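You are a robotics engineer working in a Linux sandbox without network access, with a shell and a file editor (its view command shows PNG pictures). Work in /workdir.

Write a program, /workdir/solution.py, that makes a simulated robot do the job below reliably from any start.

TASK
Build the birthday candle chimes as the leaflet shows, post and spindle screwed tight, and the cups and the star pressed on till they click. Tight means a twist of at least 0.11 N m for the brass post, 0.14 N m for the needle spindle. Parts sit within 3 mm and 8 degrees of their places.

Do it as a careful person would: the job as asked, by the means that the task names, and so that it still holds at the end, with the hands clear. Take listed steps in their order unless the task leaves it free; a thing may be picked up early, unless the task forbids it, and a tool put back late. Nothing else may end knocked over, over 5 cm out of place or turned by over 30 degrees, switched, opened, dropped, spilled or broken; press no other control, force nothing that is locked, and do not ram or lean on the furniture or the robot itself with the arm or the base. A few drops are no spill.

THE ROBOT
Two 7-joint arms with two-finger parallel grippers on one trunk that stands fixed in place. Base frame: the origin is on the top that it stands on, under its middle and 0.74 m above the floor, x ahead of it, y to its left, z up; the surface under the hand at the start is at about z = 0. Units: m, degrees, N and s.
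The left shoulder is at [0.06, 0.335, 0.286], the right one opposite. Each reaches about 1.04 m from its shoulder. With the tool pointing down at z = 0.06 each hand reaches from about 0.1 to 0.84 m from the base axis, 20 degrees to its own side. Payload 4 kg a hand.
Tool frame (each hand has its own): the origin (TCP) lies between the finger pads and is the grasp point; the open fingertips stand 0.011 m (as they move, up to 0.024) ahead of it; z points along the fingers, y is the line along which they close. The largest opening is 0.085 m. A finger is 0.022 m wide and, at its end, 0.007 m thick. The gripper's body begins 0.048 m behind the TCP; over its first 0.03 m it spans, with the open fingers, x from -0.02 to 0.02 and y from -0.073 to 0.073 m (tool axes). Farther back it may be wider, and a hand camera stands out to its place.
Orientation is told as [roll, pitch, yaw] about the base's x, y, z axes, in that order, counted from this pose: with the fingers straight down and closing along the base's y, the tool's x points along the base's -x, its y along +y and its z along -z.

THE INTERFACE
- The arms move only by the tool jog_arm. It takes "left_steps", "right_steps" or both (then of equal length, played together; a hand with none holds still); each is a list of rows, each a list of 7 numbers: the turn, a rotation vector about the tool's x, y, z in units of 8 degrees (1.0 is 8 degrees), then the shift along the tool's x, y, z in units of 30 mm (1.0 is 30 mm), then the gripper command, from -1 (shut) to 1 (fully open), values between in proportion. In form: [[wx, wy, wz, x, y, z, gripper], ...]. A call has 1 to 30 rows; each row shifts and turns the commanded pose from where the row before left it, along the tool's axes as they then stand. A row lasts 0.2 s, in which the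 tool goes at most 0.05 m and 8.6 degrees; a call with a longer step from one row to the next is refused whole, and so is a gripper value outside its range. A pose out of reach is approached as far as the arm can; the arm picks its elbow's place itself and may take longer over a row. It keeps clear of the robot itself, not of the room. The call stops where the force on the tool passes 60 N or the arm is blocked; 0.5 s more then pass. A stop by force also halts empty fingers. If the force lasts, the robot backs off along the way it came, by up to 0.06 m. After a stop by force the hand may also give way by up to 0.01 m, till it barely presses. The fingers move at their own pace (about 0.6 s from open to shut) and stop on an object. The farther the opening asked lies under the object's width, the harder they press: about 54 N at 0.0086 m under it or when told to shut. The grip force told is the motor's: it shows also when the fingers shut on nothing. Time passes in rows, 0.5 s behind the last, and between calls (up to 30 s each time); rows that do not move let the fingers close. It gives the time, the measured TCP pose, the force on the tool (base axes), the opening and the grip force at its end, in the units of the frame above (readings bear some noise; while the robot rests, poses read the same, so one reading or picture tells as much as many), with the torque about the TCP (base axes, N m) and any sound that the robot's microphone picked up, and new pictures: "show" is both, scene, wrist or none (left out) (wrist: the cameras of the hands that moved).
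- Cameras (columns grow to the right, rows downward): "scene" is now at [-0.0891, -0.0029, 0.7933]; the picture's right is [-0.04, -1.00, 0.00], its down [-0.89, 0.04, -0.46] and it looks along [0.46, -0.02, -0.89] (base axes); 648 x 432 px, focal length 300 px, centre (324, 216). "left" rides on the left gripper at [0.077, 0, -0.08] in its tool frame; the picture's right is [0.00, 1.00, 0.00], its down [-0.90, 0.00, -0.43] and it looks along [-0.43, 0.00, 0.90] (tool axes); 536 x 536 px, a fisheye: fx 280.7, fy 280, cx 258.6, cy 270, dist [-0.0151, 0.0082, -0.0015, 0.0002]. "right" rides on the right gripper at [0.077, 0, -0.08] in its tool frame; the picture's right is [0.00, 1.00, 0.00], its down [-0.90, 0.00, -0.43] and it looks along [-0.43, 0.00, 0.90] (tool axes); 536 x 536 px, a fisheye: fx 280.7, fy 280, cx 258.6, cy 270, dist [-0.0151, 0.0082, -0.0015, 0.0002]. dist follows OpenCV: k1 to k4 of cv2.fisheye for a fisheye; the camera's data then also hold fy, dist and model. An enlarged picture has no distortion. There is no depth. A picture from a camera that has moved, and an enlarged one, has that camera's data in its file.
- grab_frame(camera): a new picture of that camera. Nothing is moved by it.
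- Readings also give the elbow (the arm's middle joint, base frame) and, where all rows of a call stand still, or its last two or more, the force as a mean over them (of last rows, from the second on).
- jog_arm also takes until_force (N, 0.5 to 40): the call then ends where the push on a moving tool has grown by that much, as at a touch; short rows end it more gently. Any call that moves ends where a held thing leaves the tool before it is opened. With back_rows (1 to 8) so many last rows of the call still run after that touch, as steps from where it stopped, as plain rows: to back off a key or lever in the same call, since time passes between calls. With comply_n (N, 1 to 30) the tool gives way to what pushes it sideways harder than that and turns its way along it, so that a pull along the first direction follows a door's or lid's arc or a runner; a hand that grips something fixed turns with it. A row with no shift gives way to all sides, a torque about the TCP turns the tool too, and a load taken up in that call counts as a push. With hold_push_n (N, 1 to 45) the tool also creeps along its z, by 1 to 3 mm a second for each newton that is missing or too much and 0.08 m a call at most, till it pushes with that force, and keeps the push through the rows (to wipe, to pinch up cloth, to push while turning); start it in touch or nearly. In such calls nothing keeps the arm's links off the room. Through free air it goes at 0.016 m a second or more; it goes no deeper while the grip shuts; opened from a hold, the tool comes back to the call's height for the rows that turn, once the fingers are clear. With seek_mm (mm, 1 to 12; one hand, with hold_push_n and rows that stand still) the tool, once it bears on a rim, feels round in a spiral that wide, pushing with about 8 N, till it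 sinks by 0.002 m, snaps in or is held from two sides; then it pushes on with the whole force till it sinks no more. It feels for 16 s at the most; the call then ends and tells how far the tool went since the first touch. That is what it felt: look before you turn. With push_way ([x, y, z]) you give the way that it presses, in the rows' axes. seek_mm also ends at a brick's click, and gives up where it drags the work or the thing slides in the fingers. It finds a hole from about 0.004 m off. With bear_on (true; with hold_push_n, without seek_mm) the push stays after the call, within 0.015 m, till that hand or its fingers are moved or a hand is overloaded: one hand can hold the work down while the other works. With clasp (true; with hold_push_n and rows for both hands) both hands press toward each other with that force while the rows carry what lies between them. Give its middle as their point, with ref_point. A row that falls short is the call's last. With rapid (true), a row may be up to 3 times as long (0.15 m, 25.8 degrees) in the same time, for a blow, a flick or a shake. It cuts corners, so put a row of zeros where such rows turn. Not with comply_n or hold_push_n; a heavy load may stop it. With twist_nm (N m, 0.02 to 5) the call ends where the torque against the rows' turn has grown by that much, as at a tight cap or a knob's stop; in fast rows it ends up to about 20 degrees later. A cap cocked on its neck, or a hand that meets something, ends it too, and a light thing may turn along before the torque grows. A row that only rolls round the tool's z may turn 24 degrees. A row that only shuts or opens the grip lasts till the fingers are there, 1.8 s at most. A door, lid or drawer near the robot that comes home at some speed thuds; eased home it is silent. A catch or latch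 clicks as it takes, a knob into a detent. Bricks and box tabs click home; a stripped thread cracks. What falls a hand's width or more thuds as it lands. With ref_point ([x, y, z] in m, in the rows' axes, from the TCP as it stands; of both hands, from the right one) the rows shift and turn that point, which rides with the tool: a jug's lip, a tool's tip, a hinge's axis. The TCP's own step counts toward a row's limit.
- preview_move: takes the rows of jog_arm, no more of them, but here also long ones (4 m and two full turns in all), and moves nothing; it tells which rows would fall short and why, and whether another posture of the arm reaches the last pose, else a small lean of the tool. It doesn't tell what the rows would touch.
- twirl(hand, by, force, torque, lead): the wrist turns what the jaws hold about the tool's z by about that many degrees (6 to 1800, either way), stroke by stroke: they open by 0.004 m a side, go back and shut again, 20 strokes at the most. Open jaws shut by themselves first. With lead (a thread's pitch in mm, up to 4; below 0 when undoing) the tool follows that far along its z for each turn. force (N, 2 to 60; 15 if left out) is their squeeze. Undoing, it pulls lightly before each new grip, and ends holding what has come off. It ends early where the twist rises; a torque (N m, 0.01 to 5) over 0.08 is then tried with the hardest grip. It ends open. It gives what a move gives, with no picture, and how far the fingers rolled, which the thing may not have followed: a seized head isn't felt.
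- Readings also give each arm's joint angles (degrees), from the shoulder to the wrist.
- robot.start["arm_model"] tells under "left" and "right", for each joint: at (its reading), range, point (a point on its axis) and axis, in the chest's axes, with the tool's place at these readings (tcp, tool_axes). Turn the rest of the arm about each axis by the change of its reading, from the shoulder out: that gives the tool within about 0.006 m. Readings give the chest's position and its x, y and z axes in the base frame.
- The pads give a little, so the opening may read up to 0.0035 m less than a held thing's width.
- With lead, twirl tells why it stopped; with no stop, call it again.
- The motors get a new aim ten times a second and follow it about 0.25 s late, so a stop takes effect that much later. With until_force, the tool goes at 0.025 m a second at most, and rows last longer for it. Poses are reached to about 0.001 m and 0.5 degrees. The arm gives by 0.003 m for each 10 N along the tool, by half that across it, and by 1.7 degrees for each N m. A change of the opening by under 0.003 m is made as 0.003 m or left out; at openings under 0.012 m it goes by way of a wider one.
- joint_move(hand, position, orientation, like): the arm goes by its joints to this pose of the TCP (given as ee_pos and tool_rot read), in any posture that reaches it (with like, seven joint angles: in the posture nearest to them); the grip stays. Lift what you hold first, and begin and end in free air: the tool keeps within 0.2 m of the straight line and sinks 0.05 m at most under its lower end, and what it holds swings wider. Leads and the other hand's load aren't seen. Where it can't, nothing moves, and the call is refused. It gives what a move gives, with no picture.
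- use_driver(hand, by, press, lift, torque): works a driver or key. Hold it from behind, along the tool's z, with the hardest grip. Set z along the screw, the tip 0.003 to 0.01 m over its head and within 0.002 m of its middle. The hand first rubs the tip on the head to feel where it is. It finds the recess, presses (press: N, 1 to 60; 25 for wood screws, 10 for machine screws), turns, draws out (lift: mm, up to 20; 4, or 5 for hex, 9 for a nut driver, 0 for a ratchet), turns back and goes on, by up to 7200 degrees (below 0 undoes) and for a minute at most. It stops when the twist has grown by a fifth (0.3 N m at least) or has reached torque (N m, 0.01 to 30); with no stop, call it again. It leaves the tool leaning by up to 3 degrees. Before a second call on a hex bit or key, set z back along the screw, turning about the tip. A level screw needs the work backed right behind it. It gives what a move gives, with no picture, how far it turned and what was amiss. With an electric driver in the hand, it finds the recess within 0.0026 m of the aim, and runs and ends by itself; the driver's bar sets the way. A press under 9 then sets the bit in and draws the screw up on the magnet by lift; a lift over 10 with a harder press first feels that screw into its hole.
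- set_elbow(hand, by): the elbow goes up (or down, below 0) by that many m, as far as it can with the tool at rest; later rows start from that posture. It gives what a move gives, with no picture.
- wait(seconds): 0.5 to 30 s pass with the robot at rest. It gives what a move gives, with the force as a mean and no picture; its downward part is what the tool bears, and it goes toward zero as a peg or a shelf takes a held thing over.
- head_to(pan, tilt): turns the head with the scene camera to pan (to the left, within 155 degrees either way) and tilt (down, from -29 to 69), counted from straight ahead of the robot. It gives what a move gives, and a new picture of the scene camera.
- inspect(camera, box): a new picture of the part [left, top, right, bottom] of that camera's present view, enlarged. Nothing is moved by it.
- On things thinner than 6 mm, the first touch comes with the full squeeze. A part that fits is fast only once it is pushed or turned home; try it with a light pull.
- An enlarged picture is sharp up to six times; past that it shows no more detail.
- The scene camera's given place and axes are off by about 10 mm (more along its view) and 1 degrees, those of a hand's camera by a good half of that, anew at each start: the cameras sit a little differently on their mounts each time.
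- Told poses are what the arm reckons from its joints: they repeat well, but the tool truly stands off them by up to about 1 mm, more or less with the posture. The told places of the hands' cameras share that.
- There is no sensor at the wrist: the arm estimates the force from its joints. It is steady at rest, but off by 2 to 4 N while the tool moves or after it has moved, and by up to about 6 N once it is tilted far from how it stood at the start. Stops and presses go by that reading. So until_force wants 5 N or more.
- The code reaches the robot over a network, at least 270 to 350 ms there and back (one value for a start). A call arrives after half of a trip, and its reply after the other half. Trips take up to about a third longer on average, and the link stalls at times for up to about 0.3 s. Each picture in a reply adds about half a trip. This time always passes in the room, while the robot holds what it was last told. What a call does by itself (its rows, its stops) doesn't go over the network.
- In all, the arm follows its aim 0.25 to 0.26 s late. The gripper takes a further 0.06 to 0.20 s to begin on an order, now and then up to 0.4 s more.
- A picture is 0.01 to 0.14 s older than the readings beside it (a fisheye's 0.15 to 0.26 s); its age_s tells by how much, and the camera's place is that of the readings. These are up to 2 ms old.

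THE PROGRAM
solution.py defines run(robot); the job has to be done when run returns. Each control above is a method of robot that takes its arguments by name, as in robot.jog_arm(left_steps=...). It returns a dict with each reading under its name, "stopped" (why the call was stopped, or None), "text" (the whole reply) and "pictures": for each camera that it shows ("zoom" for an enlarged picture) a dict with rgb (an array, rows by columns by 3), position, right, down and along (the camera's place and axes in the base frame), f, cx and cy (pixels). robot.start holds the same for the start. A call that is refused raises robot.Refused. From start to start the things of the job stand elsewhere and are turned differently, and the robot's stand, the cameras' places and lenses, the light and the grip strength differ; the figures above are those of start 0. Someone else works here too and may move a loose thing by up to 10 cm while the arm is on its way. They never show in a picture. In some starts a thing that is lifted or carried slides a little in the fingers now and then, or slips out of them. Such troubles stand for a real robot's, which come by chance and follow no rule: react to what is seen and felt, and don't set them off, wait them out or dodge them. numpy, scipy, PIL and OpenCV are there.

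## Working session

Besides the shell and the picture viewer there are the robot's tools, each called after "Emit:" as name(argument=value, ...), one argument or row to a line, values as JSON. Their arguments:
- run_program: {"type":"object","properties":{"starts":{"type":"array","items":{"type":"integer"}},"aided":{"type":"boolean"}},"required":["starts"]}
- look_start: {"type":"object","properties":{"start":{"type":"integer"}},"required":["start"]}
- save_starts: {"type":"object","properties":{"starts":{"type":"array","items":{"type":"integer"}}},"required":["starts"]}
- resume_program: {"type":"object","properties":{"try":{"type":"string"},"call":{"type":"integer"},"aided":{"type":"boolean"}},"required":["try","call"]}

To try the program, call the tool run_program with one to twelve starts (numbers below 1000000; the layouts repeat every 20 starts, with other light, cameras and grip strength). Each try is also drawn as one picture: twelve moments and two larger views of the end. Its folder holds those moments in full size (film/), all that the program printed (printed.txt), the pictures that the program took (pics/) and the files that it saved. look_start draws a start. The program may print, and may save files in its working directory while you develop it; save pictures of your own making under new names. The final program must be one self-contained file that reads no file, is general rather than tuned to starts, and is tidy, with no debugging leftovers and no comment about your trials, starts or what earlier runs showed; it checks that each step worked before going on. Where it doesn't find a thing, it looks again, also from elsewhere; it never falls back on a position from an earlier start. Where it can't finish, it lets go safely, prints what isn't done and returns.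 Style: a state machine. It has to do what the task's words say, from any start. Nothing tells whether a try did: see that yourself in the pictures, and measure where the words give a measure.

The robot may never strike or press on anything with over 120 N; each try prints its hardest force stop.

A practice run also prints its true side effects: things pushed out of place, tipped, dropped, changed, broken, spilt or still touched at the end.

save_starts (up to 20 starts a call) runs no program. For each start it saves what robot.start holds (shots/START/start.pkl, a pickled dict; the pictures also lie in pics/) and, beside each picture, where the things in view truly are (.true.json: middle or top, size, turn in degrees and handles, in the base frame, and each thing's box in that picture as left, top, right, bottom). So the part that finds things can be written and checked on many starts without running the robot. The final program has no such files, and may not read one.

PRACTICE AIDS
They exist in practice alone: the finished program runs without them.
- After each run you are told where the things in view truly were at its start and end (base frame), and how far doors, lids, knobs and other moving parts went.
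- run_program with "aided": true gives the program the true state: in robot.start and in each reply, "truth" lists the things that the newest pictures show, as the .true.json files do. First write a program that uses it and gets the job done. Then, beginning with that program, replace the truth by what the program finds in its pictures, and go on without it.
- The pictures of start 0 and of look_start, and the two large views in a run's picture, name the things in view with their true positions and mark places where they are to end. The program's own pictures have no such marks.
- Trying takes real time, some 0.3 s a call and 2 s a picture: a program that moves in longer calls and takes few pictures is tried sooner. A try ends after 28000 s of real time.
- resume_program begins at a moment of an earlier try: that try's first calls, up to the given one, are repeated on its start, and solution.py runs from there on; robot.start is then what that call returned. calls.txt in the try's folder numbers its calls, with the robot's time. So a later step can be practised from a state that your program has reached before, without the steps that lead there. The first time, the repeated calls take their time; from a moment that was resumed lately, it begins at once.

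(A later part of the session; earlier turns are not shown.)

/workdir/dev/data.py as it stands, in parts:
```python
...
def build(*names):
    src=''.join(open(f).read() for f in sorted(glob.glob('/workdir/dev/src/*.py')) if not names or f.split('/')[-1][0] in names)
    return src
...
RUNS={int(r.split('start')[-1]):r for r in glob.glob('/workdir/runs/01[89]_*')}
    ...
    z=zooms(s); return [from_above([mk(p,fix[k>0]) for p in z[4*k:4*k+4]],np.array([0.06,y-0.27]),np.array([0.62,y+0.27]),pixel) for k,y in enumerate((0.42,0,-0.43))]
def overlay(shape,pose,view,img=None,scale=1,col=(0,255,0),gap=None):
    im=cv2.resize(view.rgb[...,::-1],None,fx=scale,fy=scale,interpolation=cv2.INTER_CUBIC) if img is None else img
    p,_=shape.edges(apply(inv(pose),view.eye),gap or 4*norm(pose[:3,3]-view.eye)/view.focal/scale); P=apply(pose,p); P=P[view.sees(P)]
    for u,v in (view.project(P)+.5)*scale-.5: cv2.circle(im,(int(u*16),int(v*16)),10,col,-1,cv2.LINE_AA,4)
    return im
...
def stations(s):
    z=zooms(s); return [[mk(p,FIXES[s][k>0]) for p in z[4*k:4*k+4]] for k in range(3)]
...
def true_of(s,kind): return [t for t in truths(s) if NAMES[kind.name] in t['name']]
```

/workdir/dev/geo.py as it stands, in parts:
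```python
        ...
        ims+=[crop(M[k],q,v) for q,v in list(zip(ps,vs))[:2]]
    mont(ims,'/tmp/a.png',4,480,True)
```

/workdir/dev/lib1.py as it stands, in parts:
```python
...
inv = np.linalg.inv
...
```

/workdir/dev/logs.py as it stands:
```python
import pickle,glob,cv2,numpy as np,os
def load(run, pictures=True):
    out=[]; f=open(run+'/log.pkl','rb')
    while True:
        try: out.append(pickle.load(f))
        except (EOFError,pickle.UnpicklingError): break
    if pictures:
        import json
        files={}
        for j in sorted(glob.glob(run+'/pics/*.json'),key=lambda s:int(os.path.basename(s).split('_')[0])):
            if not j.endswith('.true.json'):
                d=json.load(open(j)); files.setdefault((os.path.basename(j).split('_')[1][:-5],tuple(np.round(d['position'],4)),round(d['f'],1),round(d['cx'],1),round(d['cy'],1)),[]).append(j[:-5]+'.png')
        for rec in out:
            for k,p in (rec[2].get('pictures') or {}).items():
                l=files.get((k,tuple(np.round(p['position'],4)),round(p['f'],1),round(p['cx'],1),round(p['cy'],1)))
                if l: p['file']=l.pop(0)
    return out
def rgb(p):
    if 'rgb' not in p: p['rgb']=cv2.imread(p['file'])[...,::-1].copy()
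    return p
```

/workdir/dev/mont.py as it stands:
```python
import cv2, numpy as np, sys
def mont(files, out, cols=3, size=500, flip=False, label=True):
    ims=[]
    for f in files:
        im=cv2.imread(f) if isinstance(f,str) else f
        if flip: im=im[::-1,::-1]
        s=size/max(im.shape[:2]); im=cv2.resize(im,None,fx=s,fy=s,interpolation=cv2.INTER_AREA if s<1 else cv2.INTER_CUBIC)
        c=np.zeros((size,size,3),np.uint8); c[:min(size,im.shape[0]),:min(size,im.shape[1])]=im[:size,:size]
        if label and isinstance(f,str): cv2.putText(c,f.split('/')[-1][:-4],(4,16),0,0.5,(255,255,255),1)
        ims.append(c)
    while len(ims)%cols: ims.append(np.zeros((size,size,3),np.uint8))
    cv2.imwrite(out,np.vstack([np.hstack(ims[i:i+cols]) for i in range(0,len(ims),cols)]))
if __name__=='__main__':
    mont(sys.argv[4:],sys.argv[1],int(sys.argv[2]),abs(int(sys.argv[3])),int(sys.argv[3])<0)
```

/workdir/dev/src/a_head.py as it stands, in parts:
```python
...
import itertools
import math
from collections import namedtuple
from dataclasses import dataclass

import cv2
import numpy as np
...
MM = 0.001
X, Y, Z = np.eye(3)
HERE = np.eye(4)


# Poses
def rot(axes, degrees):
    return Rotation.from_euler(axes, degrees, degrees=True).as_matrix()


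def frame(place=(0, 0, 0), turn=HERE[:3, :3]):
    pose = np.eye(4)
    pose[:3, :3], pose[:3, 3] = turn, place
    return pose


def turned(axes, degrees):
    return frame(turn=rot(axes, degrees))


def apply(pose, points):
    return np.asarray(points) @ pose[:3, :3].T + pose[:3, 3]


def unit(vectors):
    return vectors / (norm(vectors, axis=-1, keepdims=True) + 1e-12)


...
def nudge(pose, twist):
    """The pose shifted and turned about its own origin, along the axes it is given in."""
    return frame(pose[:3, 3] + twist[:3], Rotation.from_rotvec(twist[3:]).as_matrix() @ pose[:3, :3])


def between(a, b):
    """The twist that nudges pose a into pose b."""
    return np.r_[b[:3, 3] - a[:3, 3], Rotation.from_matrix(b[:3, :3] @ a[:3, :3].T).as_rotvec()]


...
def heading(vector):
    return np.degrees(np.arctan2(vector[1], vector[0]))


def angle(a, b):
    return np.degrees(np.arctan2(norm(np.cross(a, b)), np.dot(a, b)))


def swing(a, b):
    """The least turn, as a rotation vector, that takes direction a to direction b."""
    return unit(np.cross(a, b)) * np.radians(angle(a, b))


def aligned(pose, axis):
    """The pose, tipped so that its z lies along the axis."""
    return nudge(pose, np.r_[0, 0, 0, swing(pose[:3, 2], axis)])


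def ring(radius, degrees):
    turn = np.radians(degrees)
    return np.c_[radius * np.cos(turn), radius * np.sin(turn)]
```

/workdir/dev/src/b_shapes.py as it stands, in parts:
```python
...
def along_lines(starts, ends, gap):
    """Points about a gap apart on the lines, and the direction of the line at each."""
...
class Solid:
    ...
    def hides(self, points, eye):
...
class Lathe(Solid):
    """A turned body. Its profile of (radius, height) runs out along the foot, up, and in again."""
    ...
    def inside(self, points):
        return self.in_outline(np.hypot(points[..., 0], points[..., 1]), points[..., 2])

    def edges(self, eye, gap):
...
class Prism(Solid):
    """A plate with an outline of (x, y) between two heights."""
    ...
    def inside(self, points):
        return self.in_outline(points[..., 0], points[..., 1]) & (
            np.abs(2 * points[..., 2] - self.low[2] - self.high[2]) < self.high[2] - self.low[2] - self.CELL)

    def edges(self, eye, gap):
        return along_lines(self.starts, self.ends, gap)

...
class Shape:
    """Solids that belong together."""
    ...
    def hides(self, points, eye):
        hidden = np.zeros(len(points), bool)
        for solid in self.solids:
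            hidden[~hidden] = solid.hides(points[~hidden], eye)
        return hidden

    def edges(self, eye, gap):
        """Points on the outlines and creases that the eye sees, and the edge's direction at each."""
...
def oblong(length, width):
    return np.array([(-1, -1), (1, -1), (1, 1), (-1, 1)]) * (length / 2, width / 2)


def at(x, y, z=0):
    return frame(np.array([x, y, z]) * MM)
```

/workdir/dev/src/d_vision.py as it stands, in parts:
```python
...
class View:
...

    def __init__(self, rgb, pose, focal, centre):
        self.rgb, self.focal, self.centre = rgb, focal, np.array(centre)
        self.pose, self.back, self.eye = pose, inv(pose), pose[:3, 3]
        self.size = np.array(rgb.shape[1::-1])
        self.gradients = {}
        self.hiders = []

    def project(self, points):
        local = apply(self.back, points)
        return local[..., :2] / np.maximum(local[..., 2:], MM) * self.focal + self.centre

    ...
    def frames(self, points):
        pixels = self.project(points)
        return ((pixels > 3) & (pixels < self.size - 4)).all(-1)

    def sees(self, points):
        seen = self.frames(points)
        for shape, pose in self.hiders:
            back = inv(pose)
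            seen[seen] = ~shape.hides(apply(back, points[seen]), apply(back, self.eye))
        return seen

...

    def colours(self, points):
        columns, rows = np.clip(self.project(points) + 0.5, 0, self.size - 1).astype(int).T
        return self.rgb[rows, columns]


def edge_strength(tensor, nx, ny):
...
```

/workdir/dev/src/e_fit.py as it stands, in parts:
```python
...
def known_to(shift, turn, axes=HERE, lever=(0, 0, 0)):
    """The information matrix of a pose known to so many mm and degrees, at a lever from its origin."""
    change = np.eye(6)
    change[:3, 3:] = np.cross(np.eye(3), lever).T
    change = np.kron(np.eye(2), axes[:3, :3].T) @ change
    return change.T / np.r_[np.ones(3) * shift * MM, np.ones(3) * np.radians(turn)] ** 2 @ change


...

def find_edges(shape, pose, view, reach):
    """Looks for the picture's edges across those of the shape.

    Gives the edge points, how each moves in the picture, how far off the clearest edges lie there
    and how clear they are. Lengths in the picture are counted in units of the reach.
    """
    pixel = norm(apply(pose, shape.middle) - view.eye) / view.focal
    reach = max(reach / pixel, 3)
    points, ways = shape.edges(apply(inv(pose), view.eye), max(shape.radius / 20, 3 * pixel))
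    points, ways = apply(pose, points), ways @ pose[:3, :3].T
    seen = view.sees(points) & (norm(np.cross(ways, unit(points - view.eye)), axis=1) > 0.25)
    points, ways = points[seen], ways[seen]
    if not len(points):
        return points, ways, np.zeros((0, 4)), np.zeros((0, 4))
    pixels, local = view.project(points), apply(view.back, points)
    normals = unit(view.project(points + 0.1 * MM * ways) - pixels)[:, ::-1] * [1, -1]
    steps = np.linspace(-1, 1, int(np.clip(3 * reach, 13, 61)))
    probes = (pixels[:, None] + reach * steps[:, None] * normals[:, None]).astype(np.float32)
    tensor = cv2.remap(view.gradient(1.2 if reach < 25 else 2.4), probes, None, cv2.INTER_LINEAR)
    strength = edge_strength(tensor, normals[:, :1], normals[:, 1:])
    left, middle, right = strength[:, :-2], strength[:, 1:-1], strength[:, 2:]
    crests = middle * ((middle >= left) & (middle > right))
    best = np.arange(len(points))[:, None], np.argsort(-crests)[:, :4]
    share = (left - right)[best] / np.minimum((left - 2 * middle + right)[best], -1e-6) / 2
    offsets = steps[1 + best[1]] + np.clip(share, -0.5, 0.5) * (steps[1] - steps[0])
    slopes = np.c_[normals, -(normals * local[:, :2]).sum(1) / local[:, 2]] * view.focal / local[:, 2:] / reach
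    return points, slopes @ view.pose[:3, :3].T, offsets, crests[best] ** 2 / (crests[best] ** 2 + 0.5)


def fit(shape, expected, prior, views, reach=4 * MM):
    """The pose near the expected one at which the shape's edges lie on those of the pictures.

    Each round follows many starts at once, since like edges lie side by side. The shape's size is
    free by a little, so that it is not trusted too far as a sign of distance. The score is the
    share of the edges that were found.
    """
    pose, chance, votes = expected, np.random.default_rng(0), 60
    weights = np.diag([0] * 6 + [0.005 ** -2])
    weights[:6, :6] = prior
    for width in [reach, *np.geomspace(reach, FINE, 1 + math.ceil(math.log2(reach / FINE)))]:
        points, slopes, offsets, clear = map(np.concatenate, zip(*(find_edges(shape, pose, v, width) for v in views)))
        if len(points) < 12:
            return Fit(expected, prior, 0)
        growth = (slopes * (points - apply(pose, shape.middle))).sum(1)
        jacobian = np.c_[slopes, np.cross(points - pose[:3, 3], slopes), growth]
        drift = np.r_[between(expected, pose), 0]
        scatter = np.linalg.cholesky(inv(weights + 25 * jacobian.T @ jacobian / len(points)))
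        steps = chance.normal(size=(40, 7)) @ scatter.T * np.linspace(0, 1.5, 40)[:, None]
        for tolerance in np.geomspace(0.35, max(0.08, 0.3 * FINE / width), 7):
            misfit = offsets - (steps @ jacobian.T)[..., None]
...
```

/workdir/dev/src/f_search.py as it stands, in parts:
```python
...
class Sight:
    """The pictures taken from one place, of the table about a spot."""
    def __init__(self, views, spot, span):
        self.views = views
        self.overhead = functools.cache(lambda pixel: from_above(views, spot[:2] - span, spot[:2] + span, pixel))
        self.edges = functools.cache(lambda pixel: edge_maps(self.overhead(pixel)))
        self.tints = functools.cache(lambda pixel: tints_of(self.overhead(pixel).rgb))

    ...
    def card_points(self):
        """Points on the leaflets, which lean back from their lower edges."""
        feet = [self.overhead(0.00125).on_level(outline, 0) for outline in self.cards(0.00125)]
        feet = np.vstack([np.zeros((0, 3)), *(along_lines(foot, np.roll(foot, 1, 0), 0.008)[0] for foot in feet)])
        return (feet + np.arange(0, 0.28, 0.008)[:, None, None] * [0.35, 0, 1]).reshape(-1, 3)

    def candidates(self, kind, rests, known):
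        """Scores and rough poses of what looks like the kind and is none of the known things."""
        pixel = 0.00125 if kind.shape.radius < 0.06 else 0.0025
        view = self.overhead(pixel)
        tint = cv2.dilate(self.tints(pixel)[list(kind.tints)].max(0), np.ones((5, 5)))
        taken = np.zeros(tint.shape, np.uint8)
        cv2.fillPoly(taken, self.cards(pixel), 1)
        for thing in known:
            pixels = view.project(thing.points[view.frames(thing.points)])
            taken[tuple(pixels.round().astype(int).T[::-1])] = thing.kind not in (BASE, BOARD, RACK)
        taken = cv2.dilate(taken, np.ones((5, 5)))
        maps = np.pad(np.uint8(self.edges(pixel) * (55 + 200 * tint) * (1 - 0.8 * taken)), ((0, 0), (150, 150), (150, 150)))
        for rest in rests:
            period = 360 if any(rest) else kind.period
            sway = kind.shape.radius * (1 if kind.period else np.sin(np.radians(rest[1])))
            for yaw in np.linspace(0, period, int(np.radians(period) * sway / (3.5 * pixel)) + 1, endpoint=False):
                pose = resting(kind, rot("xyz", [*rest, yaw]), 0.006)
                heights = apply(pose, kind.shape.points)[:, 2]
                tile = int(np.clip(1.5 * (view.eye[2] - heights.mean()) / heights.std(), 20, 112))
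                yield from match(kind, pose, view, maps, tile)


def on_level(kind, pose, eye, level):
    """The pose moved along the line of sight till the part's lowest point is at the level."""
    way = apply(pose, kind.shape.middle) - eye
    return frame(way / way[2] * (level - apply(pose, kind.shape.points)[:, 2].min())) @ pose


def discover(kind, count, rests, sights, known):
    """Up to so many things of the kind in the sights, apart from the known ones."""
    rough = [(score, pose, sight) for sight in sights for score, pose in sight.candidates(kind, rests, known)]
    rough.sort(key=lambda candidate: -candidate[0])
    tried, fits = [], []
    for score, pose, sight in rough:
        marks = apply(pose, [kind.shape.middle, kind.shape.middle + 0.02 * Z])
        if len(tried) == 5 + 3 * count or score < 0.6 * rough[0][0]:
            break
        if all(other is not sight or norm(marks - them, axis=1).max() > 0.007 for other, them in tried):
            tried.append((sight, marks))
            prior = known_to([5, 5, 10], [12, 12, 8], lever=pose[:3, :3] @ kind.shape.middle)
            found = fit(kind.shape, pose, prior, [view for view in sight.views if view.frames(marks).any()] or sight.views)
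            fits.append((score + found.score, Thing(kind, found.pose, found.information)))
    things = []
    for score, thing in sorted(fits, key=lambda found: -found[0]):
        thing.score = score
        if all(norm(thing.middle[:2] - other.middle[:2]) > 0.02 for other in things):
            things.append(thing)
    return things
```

```bash
cd /workdir; cp -r dev/src dev/src_ctx3
python - <<'E'
import re
def sub(f,a,b):
    s=open(f).read(); assert s.count(a)==1,(f,a,s.count(a)); open(f,'w').write(s.replace(a,b))
sub('dev/src/a_head.py','import math\nfrom collections import namedtuple\nfrom dataclasses import dataclass\n','import math\nfrom collections import namedtuple\nfrom dataclasses import dataclass\nfrom enum import Enum\n')
sub('dev/src/a_head.py','HERE = np.eye(4)\n','HERE = np.eye(4)\nDOWN = np.diag([-1.0, 1, -1, 1])\n')
sub('dev/src/a_head.py','''def aligned(pose, axis):
    """The pose, tipped so that its z lies along the axis."""
    return nudge(pose, np.r_[0, 0, 0, swing(pose[:3, 2], axis)])
''','''def tipped(pose, a, b):
    """The pose with the least turn about its origin that takes direction a to direction b."""
    return nudge(pose, np.r_[0, 0, 0, swing(a, b)])


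def apart(a, b):
    """How many mm and degrees two poses differ by."""
    twist = between(a, b)
    return norm(twist[:3]) / MM, np.degrees(norm(twist[3:]))
''')
sub('dev/src/a_head.py','''    return np.degrees(np.arctan2(norm(np.cross(a, b)), np.dot(a, b)))''','''    return np.degrees(np.arctan2(norm(np.cross(a, b), axis=-1), (a * b).sum(-1)))''')
sub('dev/src/d_vision.py','''    def __init__(self, rgb, pose, focal, centre):
        self.rgb, self.focal, self.centre = rgb, focal, np.array(centre)''','''    def __init__(self, rgb, pose, focal, centre, hiders=()):
        self.rgb, self.focal, self.centre, self.hiders = rgb, focal, np.array(centre), hiders''')
sub('dev/src/d_vision.py','''        self.hiders = []\n''','')
sub('dev/src/d_vision.py','''    def sees(self, points):
        seen = self.frames(points)
        for shape, pose in self.hiders:''','''    def sees(self, points, things):
        seen = self.frames(points)
        for shape, pose in [*self.hiders, *((thing.kind.shape, thing.pose) for thing in things)]:''')
sub('dev/src/d_vision.py','''
    def colours(self, points):
        columns, rows = np.clip(self.project(points) + 0.5, 0, self.size - 1).astype(int).T
        return self.rgb[rows, columns]
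''','')
sub('dev/src/e_fit.py','def find_edges(shape, pose, view, reach):','def find_edges(shape, pose, view, others, reach):')
sub('dev/src/e_fit.py','view.sees(points) &','view.sees(points, others) &')
sub('dev/src/e_fit.py','def fit(shape, expected, prior, views, reach=4 * MM):','def fit(shape, expected, prior, views, others=(), reach=4 * MM):')
sub('dev/src/e_fit.py','''        points, slopes, offsets, clear = map(np.concatenate, zip(*(find_edges(shape, pose, v, width) for v in views)))
''','''        edges = [find_edges(shape, pose, view, others, width) for view in views]
        points, slopes, offsets, clear = map(np.concatenate, zip(*edges))
''')
sub('dev/src/b_shapes.py','''        hidden = np.zeros(len(points), bool)
        for solid in self.solids:
            hidden[~hidden] = solid.hides(points[~hidden], eye)
        return hidden
''','''        hidden = np.zeros(len(points), bool)
        if (norm(np.cross(unit(points - eye), self.middle - eye), axis=1) < self.radius).any():
            for solid in self.solids:
                hidden[~hidden] = solid.hides(points[~hidden], eye)
        return hidden
''')
E
cat > dev/src/c_parts.py <<'E'


# The parts

Grip = namedtuple("Grip", "low high width squeeze turns", defaults=[range(0, 360, 15)])
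Grip.__doc__ = """The stretch of a part's axis that the pads close on, its width there and how much less to open,
in mm, and the turns about the axis at which the fingers may close."""


@dataclass(eq=False)
class Kind:
    name: str
    shape: Shape
    count: int = 1
    tints: tuple = ()
    usual: tuple = ((0, 0),)  # roll and pitch of the ways it lies in the kit
    rests: tuple = ((0, 0),)  # roll and pitch of the ways it can lie on a flat top
    holder: float = 0  # the height at which it stands in its holder, in mm
    period: float = 0  # the turn about z after which it looks the same; 0 for a turned part
    grip: Grip = None


BRASS, COPPER, RED, WHITE, BLUE = range(5)
HOLES = [at(*place) for place in ring(60, [45, 135, 225, 315])]
PINS = [at(44, 0), at(-44, 0)]
VANE = [(7, -2.1), (58.3, -17.2), (64.4, 0), (58.3, 17.2), (7, 2.1)]
STRIKER = [(0, 0), (1.3, 0.3), (2.2, 1.3), (2.5, 2.5), (2.2, 3.7), (1.3, 4.7), (0, 5)]

BASE = Kind("base", Shape(
    Lathe([(0, 0), (85, 0), (85, 20.5), (84.6, 21.6), (83.5, 22), (0, 22)]),
    Lathe([(0, 22), (14, 22), (14, 26), (3, 26), (3, 37), (2, 38), (0, 38)]),
    *(Lathe([(0, 21.9), (6, 22), (0, 22.1)], hole) for hole in HOLES)),
    tints=(BLUE,), period=90)
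POST = Kind("post", Shape(
    Lathe([(0, 0), (11, 0), (11, 18), (6.5, 18), (6.5, 67), (11, 67), (11, 80), (3, 80), (3, 96), (2, 97), (0, 97)])),
    tints=(BRASS,), rests=((0, 0), (0, 90)), holder=12, grip=Grip(67, 80, 22, 6))
CUP = Kind("cup", Shape(
    Lathe([(0, 0), (3.7, 0), (5, 1.3), (5, 12), (18, 12), (18, 13.5), (10, 13.5), (10, 33), (8.3, 33), (7, 31.7),
           (7, 14), (0, 14)])),
    count=4, tints=(BRASS,), usual=((0, 0), (0, 41)), rests=((0, 0), (0, 41), (0, 112), (0, 180)),
    grip=Grip(14, 33, 20, 6))
CANDLE = Kind("candle", Shape(
    Lathe([(0, 0), (6.5, 0), (6.5, 74), (1.2, 82.7), (0, 83)])),
    count=4, tints=(RED,), rests=((0, 0), (0, 90)), holder=6, grip=Grip(48, 74, 13, 3))
BRACKET = Kind("bracket", Shape(
    Prism(oblong(103.5, 13.5), 0.5, 4.5),
    Lathe([(0, 1), (4.1, 1), (4.1, 0), (11, 0), (11, 8), (4.1, 8), (4.1, 1.1), (0, 1.1)]),
    *(Lathe([(0, 4.5), (6, 4.5), (6, 8), (2, 8), (2, 33.5), (0, 33.5)], pin) for pin in PINS)),
    tints=(WHITE,), rests=((0, 0), (110, 0)), holder=22, period=180, grip=Grip(0, 8, 22, 6, (0, 180)))
SPINDLE = Kind("spindle", Shape(
    Lathe([(0, 0), (11.2, 0), (11.2, 19.5), (2.5, 19.5), (2.5, 84), (0.5, 88), (0, 88)])),
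    tints=(BRASS, WHITE), usual=((0, 97),), rests=((0, 0), (0, 97)), grip=Grip(0, 19.5, 22.4, 7))
BELL = Kind("bell", Shape(
    Lathe([(0, 0), (18, 0), (18, 8), (16.6, 12.6), (12, 17), (3, 19.5), (2.7, 18.3), (2.7, 5), (0, 5)])),
    count=2, tints=(COPPER,), usual=((0, 0), (0, 24)), rests=((0, 0), (0, 165)), grip=Grip(0, 8, 36, 3.5))
WHEEL = Kind("wheel", Shape(
    Lathe([(0, 52), (8, 52), (8, 86.5), (2.5, 86.5), (2.5, 94), (0, 94)]),
    *(Prism(VANE, -0.3, 0.3, at(0, 0, 61.5) @ turned("xz", [25, turn])) for turn in range(0, 360, 45)),
    *(Lathe(STRIKER, at(*place)) for place in ring(63, [45, 135, 225, 315]))),
    tints=(BRASS,), rests=((0, 0), (0, 155)), holder=18, period=90, grip=Grip(70, 86, 16, 6))
STAR = Kind("star", Shape(
    Prism(ring(np.tile([20, 9], 5), range(90, 450, 36)) + (0, 27.8), -2.8, 2.8, turned("x", 90)),
    Lathe([(0, 9), (2.6, 9), (2.6, 0), (7, 0), (7, 14), (4, 20), (0, 20)])),
    tints=(BRASS,), usual=((97, 0), (97, 25), (97, -25)), rests=((0, 0), (97, 0)), period=180,
    grip=Grip(10.5, 12.7, 23.6, 4.6, (90, 270)))

# The board's origin is under the bracket, the rack's in the middle of the row of candles.
BOARD = Kind("board", Shape(
    Prism(oblong(270, 225), 0, 12, at(65, 77.5)),
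    *(Prism(oblong(8, 40), 12, 22, at(x, 0)) for x in (-37, 37)),
    *(Lathe([(0, 12), (2.5, 12), (2.5, top), (0, top)], at(x, y))
      for x, y, top in [(-45, 155, 22), (20, 75, 20), (100, 0, 26), (165, 0, 26), (120, 115, 92)])))
RACK = Kind("rack", Shape(
    Prism(oblong(240, 150), 0, 22, at(0, -40)),
    *(Lathe([(0, 21.9), (5.7, 22), (0, 22.1)], at(x, -80)) for x in (-90, -30, 30, 90))))
SLABS = BASE, BOARD, RACK


@dataclass(eq=False)
class Step:
    """A step of the leaflet. Heights are in mm above the part's final place."""
    kind: Kind
    carrier: Kind
    places: list
    entry: float  # where the part first meets its carrier
    loose: float = 0  # where it sits till it is pressed or screwed home
    hold: Grip = None  # how it is held from above for that
    twist: float = 0  # the least twist of a tight thread, in N m


STEPS = [
    Step(POST, BASE, [at(0, 0, 26)], 12, 3, Grip(67, 80, 22, 3), 0.11),
    Step(CUP, BASE, [hole @ at(0, 0, 13) for hole in HOLES], 9, 1, Grip(14.5, 33, 20, 10)),
    Step(CANDLE, CUP, [at(0, 0, 14)], 19),
    Step(BRACKET, POST, [at(0, 0, 80)], 17),
    Step(SPINDLE, POST, [at(0, 0, 88)], 9, 6, Grip(36, 70, 5, 5), 0.14),
    Step(BELL, BRACKET, [pin @ at(0, 0, 8) for pin in PINS], 26),
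    Step(WHEEL, SPINDLE, [at(0, 0, 14)], 22),
    Step(STAR, WHEEL, [at(0, 0, 86)], 8, 1, Grip(21.5, 45, 5.6, 5.6, (0, 180))),
]


class Seat(namedtuple("Seat", "step carrier number")):
    @property
    def pose(self):
        return self.carrier.pose @ self.step.places[self.number]


@dataclass(eq=False)
class Thing:
    kind: Kind
    pose: np.ndarray
    seat: Seat = None
    fast: bool = False
    setbacks: int = 0

    @property
    def middle(self):
        return apply(self.pose, self.kind.shape.middle)

    @property
    def points(self):
        return apply(self.pose, self.kind.shape.points)


def ground(things, points):
    """The height of the table, or of the slab that lies on it, under each point."""
    heights = np.zeros(points.shape[:-1])
    for thing in things:
        if thing.kind in SLABS:
            slab = thing.kind.shape.solids[0]
            local = apply(inv(thing.pose @ slab.pose), points) * [1.03, 1.03, 0] + slab.high[2] / 2 * Z
            heights = np.maximum(heights, slab.inside(local) * slab.high[2])
    return heights
E
python - <<'E'
s=open('/workdir/dev/src/f_search.py').read()
i=s.index('def on_level(kind, pose, eye, level):')
s=s[:i]+'''def discover(kind, count, rests, sights, known):
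    """Up to so many things of the kind in the sights, apart from the known ones, each with its views."""
    rough = [(score, pose, sight) for sight in sights for score, pose in sight.candidates(kind, rests, known)]
    rough.sort(key=lambda candidate: -candidate[0])
    spots, fits = [], []
    for score, pose, sight in rough:
        if score < 0.6 * rough[0][0]:
            break
        marks = apply(pose, [kind.shape.middle, kind.shape.middle + 0.02 * Z])
        tried = next((spot for spot in spots if norm(spot[0][1][0] - marks[0]) < 0.02), [])
        if not tried and len(spots) < count + 3:
            spots.append(tried)
        elif len(tried) in (0, 3) or any(s is sight and norm(marks - m, axis=1).max() < 0.007 for s, m in tried):
            continue
        tried.append((sight, marks))
        views = [view for view in sight.views if view.frames(marks).any()] or sight.views
        found = fit(kind.shape, pose, known_to([5, 5, 10], [12, 12, 8], lever=marks[0] - pose[:3, 3]), views)
        fits.append((score + found.score, Thing(kind, found.pose), views))
    things = []
    for score, thing, views in sorted(fits, key=lambda found: -found[0]):
        if score > 1.1 and all(norm(thing.middle[:2] - other.middle[:2]) > 0.02 for other, _ in things):
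            things.append((thing, views))
    return things[:count]


def nearest_rest(kind, pose):
    """The pose tipped about the part's middle into the nearest way in which it can lie flat."""
    spins = rot("z", np.arange(0, 360, kind.period or 2)[:, None])
    ups = (rot("xy", kind.rests)[:, 2] @ spins).reshape(-1, 3) @ pose[:3, :3].T
    middle = frame(kind.shape.middle)
    return tipped(pose @ middle, ups[ups[:, 2].argmax()], Z) @ inv(middle)


def grounded(kind, pose, eye, level):
    """The pose moved along the line of sight till the part touches the level, and the lever to where it does."""
    for _ in range(3):
        points = apply(pose, kind.shape.points)
        heights = points[:, 2] - level(points)
        lever = points[heights.argmin()] - pose[:3, 3]
        way = apply(pose, kind.shape.middle) - eye
        pose = frame(-way / way[2] * heights.min()) @ pose
    return pose, lever


def locate(kind, guess, views, others):
    """Fits a loose part. One picture tells its distance badly, so the ways in which it may rest are tried."""
    def refined(start, level, shift, turn):
        pose, lever = grounded(kind, start, views[-1].eye, level)
        return fit(kind.shape, pose, known_to(shift, turn, lever=lever), views, others, 2 * MM)

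    top = functools.partial(ground, others)
    free = fit(kind.shape, guess, known_to([4, 4, 6], 8, lever=guess[:3, :3] @ kind.shape.middle), views, others)
    options = [(-0.05, free), (0, refined(free.pose, top, [2, 2, 0.5], 3))]
    flat = nearest_rest(kind, free.pose)
    if apart(flat, free.pose)[1] < 14:
        options.append((0.03, refined(flat, top, [2, 2, 0.1], [0.3, 0.3, 4])))
        if kind.holder and angle(flat[:3, 2], Z) < 1:
            options.append((0.05, refined(flat, lambda _: kind.holder * MM, [2, 2, 0.1], [0.6, 0.6, 4])))
    return max(options, key=lambda option: option[0] + option[1].score)[1]


def holder_under(kind, pose, sights, others):
    """The board or rack that lies at about this pose, one way round or the other, if it shows there."""
    views = [view for sight in sights for view in sight.views]
    guesses = [frame(pose[:3, 3] * [1, 1, 0], rot("z", heading(pose[:, 0]) + turn)) for turn in (0, 180)]
    fits = [fit(kind.shape, guess, known_to([2, 2, 0.1], [0.05, 0.05, 1.5]), views, others) for guess in guesses]
    return Thing(kind, max(fits, key=lambda found: found.score).pose)
'''
s=s.replace('''            pixels = view.project(thing.points[view.frames(thing.points)])
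            taken[tuple(pixels.round().astype(int).T[::-1])] = thing.kind not in (BASE, BOARD, RACK)
''','''            points = thing.points
            points = points[view.frames(points) & (points[:, 2] > (0.024 if thing.kind in SLABS else -1))]
            taken[tuple(view.project(points).round().astype(int).T[::-1])] = 1
''')
s=s.replace("along_lines(foot, np.roll(foot, 1, 0), 0.008)","along_lines(foot, np.roll(foot, 1, 0), 0.015)").replace("np.arange(0, 0.28, 0.008)[:, None, None] * [0.35, 0, 1]","np.arange(0, 0.28, 0.015)[:, None, None] * [0.5, 0, 1]")
open('/workdir/dev/src/f_search.py','w').write(s)
E
cat > /tmp/s6.py <<'E'
exec(open('/workdir/dev/data.py').read())
import time
from multiprocessing import Pool
TP=pickle.load(open('/workdir/dev/true_poses.pkl','rb'))
def work(s):
    S=[Sight(v,np.array([0.33,y]),0.27) for v,y in zip(stations(s),(0.42,0,-0.43))]; known=[]; out=f'{s}'; T0=time.time()
    for kind in (BASE,BRACKET,WHEEL,POST,CANDLE,BELL,CUP,SPINDLE,STAR):
        t0=time.time(); tr=true_of(s,kind); F=discover(kind,kind.count,kind.usual,S,known); out+=f' |{kind.name[:4]}'
        if len(F)<kind.count: out+=' MISSING'
        errs=[]
        for t,views in F:
            f=locate(kind,t.pose,views,known); t.pose=f.pose; known.append(t)
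        if kind is BRACKET and F: known.append(holder_under(BOARD,F[0][0].pose,S,known))
        if kind is CANDLE and len(F)>1:
            a,b=max(itertools.combinations([t.pose[:3,3] for t,_ in F],2),key=lambda p:norm(p[0]-p[1])); known.append(holder_under(RACK,frame((a+b)/2,rot('z',heading(b-a))),S,known))
        for t,views in F:
            q=min(tr,key=lambda q:norm(t.middle[:2]-q['centre'][:2])); errs.append((norm(t.middle[:2]-q['centre'][:2])*1e3,(t.middle[2]-q['centre'][2])*1e3,angle(t.pose[:3,2],Z)-q['tilt']))
        if errs:
            e=np.array(errs); e=e[np.abs(e).argmax(0),range(3)]; out+=' %.0f %.0f %.0f'%tuple(e)+('!' if e[0]>6 or abs(e[1])>5 or abs(e[2])>8 else '')
    return out+f'  {time.time()-T0:.0f}s',([(t.kind.name,t.pose) for t in known],np.vstack([x.card_points() for x in S]))
if __name__=='__main__':
    with Pool(2) as pool:
        R={}
        for s,(o,k) in zip(sorted(RUNS),pool.imap(work,sorted(RUNS))): print(o,flush=True); R[s]=k
    pickle.dump(R,open('/workdir/dev/found.pkl','wb'))
E
sed -i 's/^DOWN=np.diag.*$//; s/rot(.xyz.,last\[h+._tool_rot.\])@DOWN/rot("xyz",last[h+"_tool_rot"])@DOWN[:3,:3]/; s/P=P\[view.sees(P)\]/P=P[view.sees(P,others)]/; s/col=(0,255,0),gap=None)/col=(0,255,0),gap=None,others=())/' dev/data.py
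OMP_NUM_THREADS=1 timeout 570 python /tmp/s6.py
```

```text
1 |base 1 0 0 |brac 1 -0 0 |whee 2 0 0 |post 2 -0 0 |cand 7 -9 3! |bell 1 -0 0 |cup 2 -0 -1 |spin 2 0 0 |star 0 -0 -0  46s
2 |base 1 0 0 |brac 1 -0 0 |whee 0 -0 0 |post 1 -0 0 |cand 6 -9 4! |bell 2 -0 0 |cup 2 -0 0 |spin MISSING |star 1 2 -7  48s
3 |base 0 0 0 |brac 7 -17 7! |whee 1 0 0 |post 1 -0 0 |cand 8 -9 4! |bell 1 -0 0 |cup 1 -0 0 |spin 1 2 -4 |star 2 -0 -0  40s
4 |base 1 0 0 |brac 1 -0 0 |whee 1 0 0 |post 1 -0 0 |cand 5 -4 1 |bell 1 -0 0 |cup 2 -0 0 |spin 4 3 5 |star 1 3 -13!  40s
5 |base 1 0 0 |brac 1 -0 0 |whee 1 0 -0 |post 1 -0 0 |cand MISSING 7 -9 4! |bell 1 -0 0 |cup 3 -0 0 |spin 0 0 -0 |star 1 -0 -1  35s
6 |base 2 0 0 |brac 2 -0 0 |whee 1 1 -0 |post 2 1 0 |cand MISSING 6 -4 1 |bell 2 -0 0 |cup 2 -2 1 |spin 1 3 -7 |star 2 4 8  38s
7 |base 1 0 0 |brac 2 -0 1 |whee 0 -1 0 |post 1 -0 0 |cand 6 -10 3! |bell 2 -0 0 |cup 1 -0 0 |spin 1 2 -5 |star 1 -0 -1  39s
8 |base 1 0 0 |brac 2 -0 0 |whee 1 4 0 |post 1 -0 0 |cand 7 -9 1! |bell 1 -0 0 |cup 3 -0 0 |spin 1 5 8! |star 1 -0 0  34s
9 |base 1 0 0 |brac 2 -0 0 |whee 0 -0 0 |post 1 -0 0 |cand 6 -9 3! |bell 1 -0 0 |cup 1 -0 0 |spin 5 -11 0! |star 0 -0 -3  34s
10 |base 0 0 0 |brac 1 -0 0 |whee 0 0 -0 |post 2 -0 0 |cand 6 -10 4! |bell 1 -0 2 |cup 1 -0 0 |spin 5 -6 -3! |star 0 0 -1  33s
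11 |base 1 0 0 |brac 1 -0 0 |whee 1 0 0 |post 1 -0 0 |cand 7 -9 3! |bell 1 -0 0 |cup 2 -0 0 |spin 1 3 -5 |star 2 0 -4  41s
12 |base 1 0 0 |brac 8 -17 7! |whee 1 2 0 |post 2 -0 0 |cand 6 -9 3! |bell 2 -0 -0 |cup 2 -2 41! |spin 2 3 5 |star 0 -0 -1  42s
13 |base 1 0 0 |brac 0 -0 0 |whee 1 5 0 |post 1 -0 0 |cand 5 -10 0! |bell 1 -0 2 |cup 2 -0 0 |spin 7 -14 -0! |star 1 -0 -1  39s
14 |base 1 0 0 |brac 1 -0 0 |whee 1 -0 0 |post 1 -0 0 |cand 5 -10 2! |bell 2 -2 -1 |cup 1 -1 0 |spin 1 1 -2 |star 1 -0 -1  42s
15 |base 0 0 0 |brac 1 -0 0 |whee 1 5 0 |post 1 -0 0 |cand 5 -10 2! |bell 2 -0 0 |cup 1 -0 0 |spin 2 0 0 |star 1 4 -11!  40s
16 |base 1 0 0 |brac 0 -0 0 |whee 1 0 0 |post 0 -0 0 |cand 6 -10 1! |bell 2 -10 28! |cup 2 -0 0 |spin 2 0 0 |star 1 -0 0  39s
17 |base 2 0 0 |brac 2 -0 0 |whee 1 0 0 |post 2 -0 0 |cand MISSING 7 -9 6! |bell 2 -0 0 |cup 2 -0 0 |spin 1 1 -1 |star 3 -0 0  37s
18 |base 1 0 0 |brac 1 -0 0 |whee 1 -0 0 |post 0 -0 0 |cand 5 -24 1! |bell 0 -0 1 |cup 2 -0 0 |spin 3 0 0 |star 2 -0 -1  36s
```

```bash
cd /workdir; cat > /tmp/s7.py <<'E'
exec(open('/workdir/dev/data.py').read())
import time
from multiprocessing import Pool
src=build()
exec(src.replace("    return max(options, key=lambda option: option[0] + option[1].score)[1]","    LOG.append(' '.join('%.2f(%.0f,%.0f)'%(f.score,apply(f.pose,kind.shape.middle)[2]*1e3,angle(f.pose[:3,2],Z)) for _,f in options))\n    return max(options, key=lambda option: option[0] + option[1].score)[1]").replace("    things = []\n    for score, thing, views in","    LOG.append('  cands '+' '.join('%.2f[%.3f %.3f]'%(s,*t.middle[:2]) for s,t,_ in sorted(fits,key=lambda f:-f[0])))\n    things = []\n    for score, thing, views in"))
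R=pickle.load(open('/workdir/dev/found.pkl','rb')); K={k.name:k for k in (BASE,BRACKET,WHEEL,POST,CANDLE,BELL,CUP,SPINDLE,STAR,BOARD,RACK)}
def work(a):
    global LOG
    s,name=a; LOG=[]; kind=K[name]
    S=[Sight(v,np.array([0.33,y]),0.27) for v,y in zip(stations(s),(0.42,0,-0.43))]
    names=[n for n,_ in R[s][0]]; known=[Thing(K[n],p) for n,p in R[s][0][:names.index(name) if name in names else -1]]
    for t,v in discover(kind,kind.count,kind.usual,S,known): locate(kind,t.pose,v,known)
    return f'{s} {name} '+str([(q['centre'],q['tilt']) for q in true_of(s,kind)])+'\n'+'\n'.join(LOG)
if __name__=='__main__':
    with Pool(2) as pool:
        for o in pool.imap(work,[(5,'candle'),(6,'candle'),(17,'candle'),(3,'bracket'),(12,'bracket'),(2,'spindle'),(13,'spindle'),(9,'spindle'),(16,'bell'),(12,'cup'),(4,'star')]): print(o,flush=True)
E
OMP_NUM_THREADS=1 timeout 570 python /tmp/s7.py
```

```text
5 candle [([0.315, 0.37, 0.051], 0), ([0.315, 0.31, 0.051], 0), ([0.314, 0.25, 0.051], 0), ([0.314, 0.19, 0.051], 0)]
  cands 1.58[0.314 0.194] 1.21[0.312 0.244] 1.14[0.311 0.182]
0.84(47,4) 0.83(42,4) 0.71(41,0) 0.72(47,0)
0.73(47,1) 0.72(42,1) 0.71(41,0) 0.73(47,1)
6 candle [([0.36, 0.279, 0.051], 0), ([0.361, 0.219, 0.051], 0), ([0.363, 0.159, 0.051], 0), ([0.364, 0.099, 0.051], 0)]
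  cands 1.64[0.360 0.214] 1.61[0.359 0.276] 1.42[0.361 0.226] 1.08[0.359 0.271] 1.04[0.361 0.218]
0.82(49,1) 0.81(42,0) 0.81(41,0) 0.82(47,1)
0.86(44,2) 0.86(42,2) 0.79(41,0) 0.83(47,0)
17 candle [([0.203, 0.179, 0.051], 0), ([0.226, 0.123, 0.051], 0), ([0.249, 0.068, 0.051], 0), ([0.272, 0.012, 0.051], 0)]
  cands 1.54[0.245 0.069] 1.51[0.221 0.126] 1.51[0.271 0.012]
0.79(40,1) 0.80(42,1) 0.71(41,0) 0.72(47,0)
0.80(44,6) 0.80(42,6) 0.74(41,0) 0.73(47,0)
0.77(55,3) 0.75(42,3) 0.66(41,0) 0.67(47,1)
3 bracket [([0.267, -0.176, 0.039], 0)]
  cands 1.59[0.264 -0.183] 0.88[0.258 -0.180] 0.77[0.271 -0.179]
0.71(21,8) 0.72(22,7) 0.52(17,0) 0.64(39,0)
12 bracket [([0.268, -0.263, 0.039], 0)]
  cands 1.57[0.265 -0.256] 0.94[0.274 -0.255] 0.75[0.269 -0.241]
0.72(24,7) 0.72(22,7) 0.45(17,0) 0.67(39,0)
2 spindle [([0.415, -0.465, 0.015], 107)]
  cands 0.88[0.510 0.587] 0.86[0.470 0.587] 0.84[0.500 0.586] 0.82[0.436 -0.092] 0.80[0.497 0.587] 0.78[0.492 0.587] 0.70[0.448 -0.093] 0.68[0.282 -0.044] 0.65[0.286 -0.051] 0.65[0.481 0.587] 0.65[0.271 -0.035] 0.62[0.431 -0.106]
13 spindle [([0.465, -0.076, 0.008], 97)]
  cands 1.66[0.468 -0.081] 1.31[0.459 -0.096] 1.18[0.472 -0.058] 1.14[0.454 -0.091] 1.09[0.560 -0.228] 1.03[0.549 -0.212] 0.93[0.243 -0.553] 0.85[0.554 -0.225] 0.79[0.222 -0.552]
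0.81(-6,97) 0.74(7,99) 0.71(8,97)
9 spindle [([0.402, -0.195, 0.02], 97)]
  cands 1.43[0.403 -0.201] 1.11[0.528 -0.100] 1.11[0.529 -0.124] 1.06[0.405 -0.202] 0.93[0.296 -0.549] 0.92[0.288 -0.551] 0.87[0.540 -0.105] 0.86[0.540 -0.120] 0.82[0.398 -0.211] 0.80[0.274 -0.551] 0.72[0.537 -0.128] 0.67[0.535 -0.097]
0.63(9,97) 0.58(18,102) 0.49(20,97)
16 bell [([0.435, -0.089, 0.022], 0), ([0.331, -0.382, 0.01], 0)]
  cands 1.80[0.436 -0.091] 1.78[0.329 -0.383] 1.72[0.330 -0.379] 1.72[0.437 -0.091] 1.71[0.434 -0.091] 1.67[0.331 -0.383]
0.90(14,3) 0.85(22,3) 0.81(22,0)
0.82(0,28) 0.58(17,29)
12 cup [([0.224, 0.372, 0.017], 0), ([0.188, 0.063, 0.017], 0), ([0.173, 0.173, 0.017], 0), ([0.215, 0.244, 0.017], 0)]
  cands 1.68[0.174 0.173] 1.67[0.215 0.244] 1.64[0.189 0.063] 1.58[0.217 0.244] 1.41[0.225 0.372] 1.39[0.190 0.062] 1.36[0.190 0.062] 1.31[0.227 0.373] 1.27[0.230 0.372] 1.23[0.180 0.168] 1.18[0.220 0.248] 1.14[0.181 0.167] 0.92[0.195 -0.439] 0.89[0.194 -0.432] 0.87[0.200 -0.436]
0.75(19,0) 0.75(17,0) 0.74(17,0)
0.76(19,0) 0.76(17,0) 0.75(17,0)
0.71(18,1) 0.71(17,0) 0.71(17,0)
0.51(14,34) 0.51(16,34) 0.50(15,41)
4 star [([0.394, -0.106, 0.018], 97)]
  cands 1.60[0.394 -0.108] 1.38[0.396 -0.111] 1.34[0.400 -0.110]
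0.76(20,85) 0.77(21,84)
```

```bash
cd /workdir; cat > /tmp/s8.py <<'E'
exec(open('/workdir/dev/data.py').read())
R=pickle.load(open('/workdir/dev/found.pkl','rb')); K={k.name:k for k in (BASE,BRACKET,WHEEL,POST,CANDLE,BELL,CUP,SPINDLE,STAR,BOARD,RACK)}
ims=[]
for s,k,kind,c in [(5,0,CANDLE,(0.315,0.28)),(6,0,CANDLE,(0.36,0.22)),(17,1,CANDLE,(0.23,0.1)),(2,2,SPINDLE,(0.40,-0.465))]:
    S=Sight(stations(s)[k],np.array([0.33,(0.42,0,-0.43)[k]]),0.27); v=S.overhead(0.00125); u,w=v.project([*c,0.03]).astype(int); h=100
    sl=np.s_[max(0,w-h):w+h,max(0,u-h):u+h]
    t=S.tints(0.00125)[list(kind.tints)].max(0); e=S.edges(0.00125).max(0)
    ims+=[v.rgb[sl][...,::-1],np.uint8(np.dstack([t[sl]]*3)*255),np.uint8(np.dstack([e[sl]]*3)*255)]
    names=[n for n,_ in R[s][0]]; known=[Thing(K[n],p) for n,p in R[s][0][:names.index(kind.name) if kind.name in names else -1]]
    C=sorted(S.candidates(kind,kind.usual,known),key=lambda c:-c[0]); print(s,[(round(float(a),2),p[:2,3].round(3).tolist()) for a,p in C[:8]])
mont(ims,'/tmp/a.png',6,300)
E
OMP_NUM_THREADS=1 timeout 570 python /tmp/s8.py
```

```text
5 [(0.56, [0.31, 0.239]), (0.48, [0.31, 0.182]), (0.42, [0.317, 0.211]), (0.4, [0.277, 0.567]), (0.37, [0.297, 0.588]), (0.36, [0.299, 0.583]), (0.35, [0.319, 0.22])]
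6 [(0.83, [0.36, 0.212]), (0.79, [0.36, 0.218]), (0.75, [0.359, 0.278]), (0.5, [0.36, 0.26])]
17 [(0.75, [0.247, 0.068]), (0.74, [0.271, 0.012]), (0.71, [0.224, 0.122])]
2 [(0.51, [0.373, -0.465]), (0.45, [0.373, -0.468]), (0.42, [0.383, -0.455]), (0.41, [0.489, -0.446]), (0.41, [0.383, -0.455]), (0.41, [0.373, -0.463]), (0.4, [0.451, -0.259]), (0.4, [0.451, -0.37])]
```

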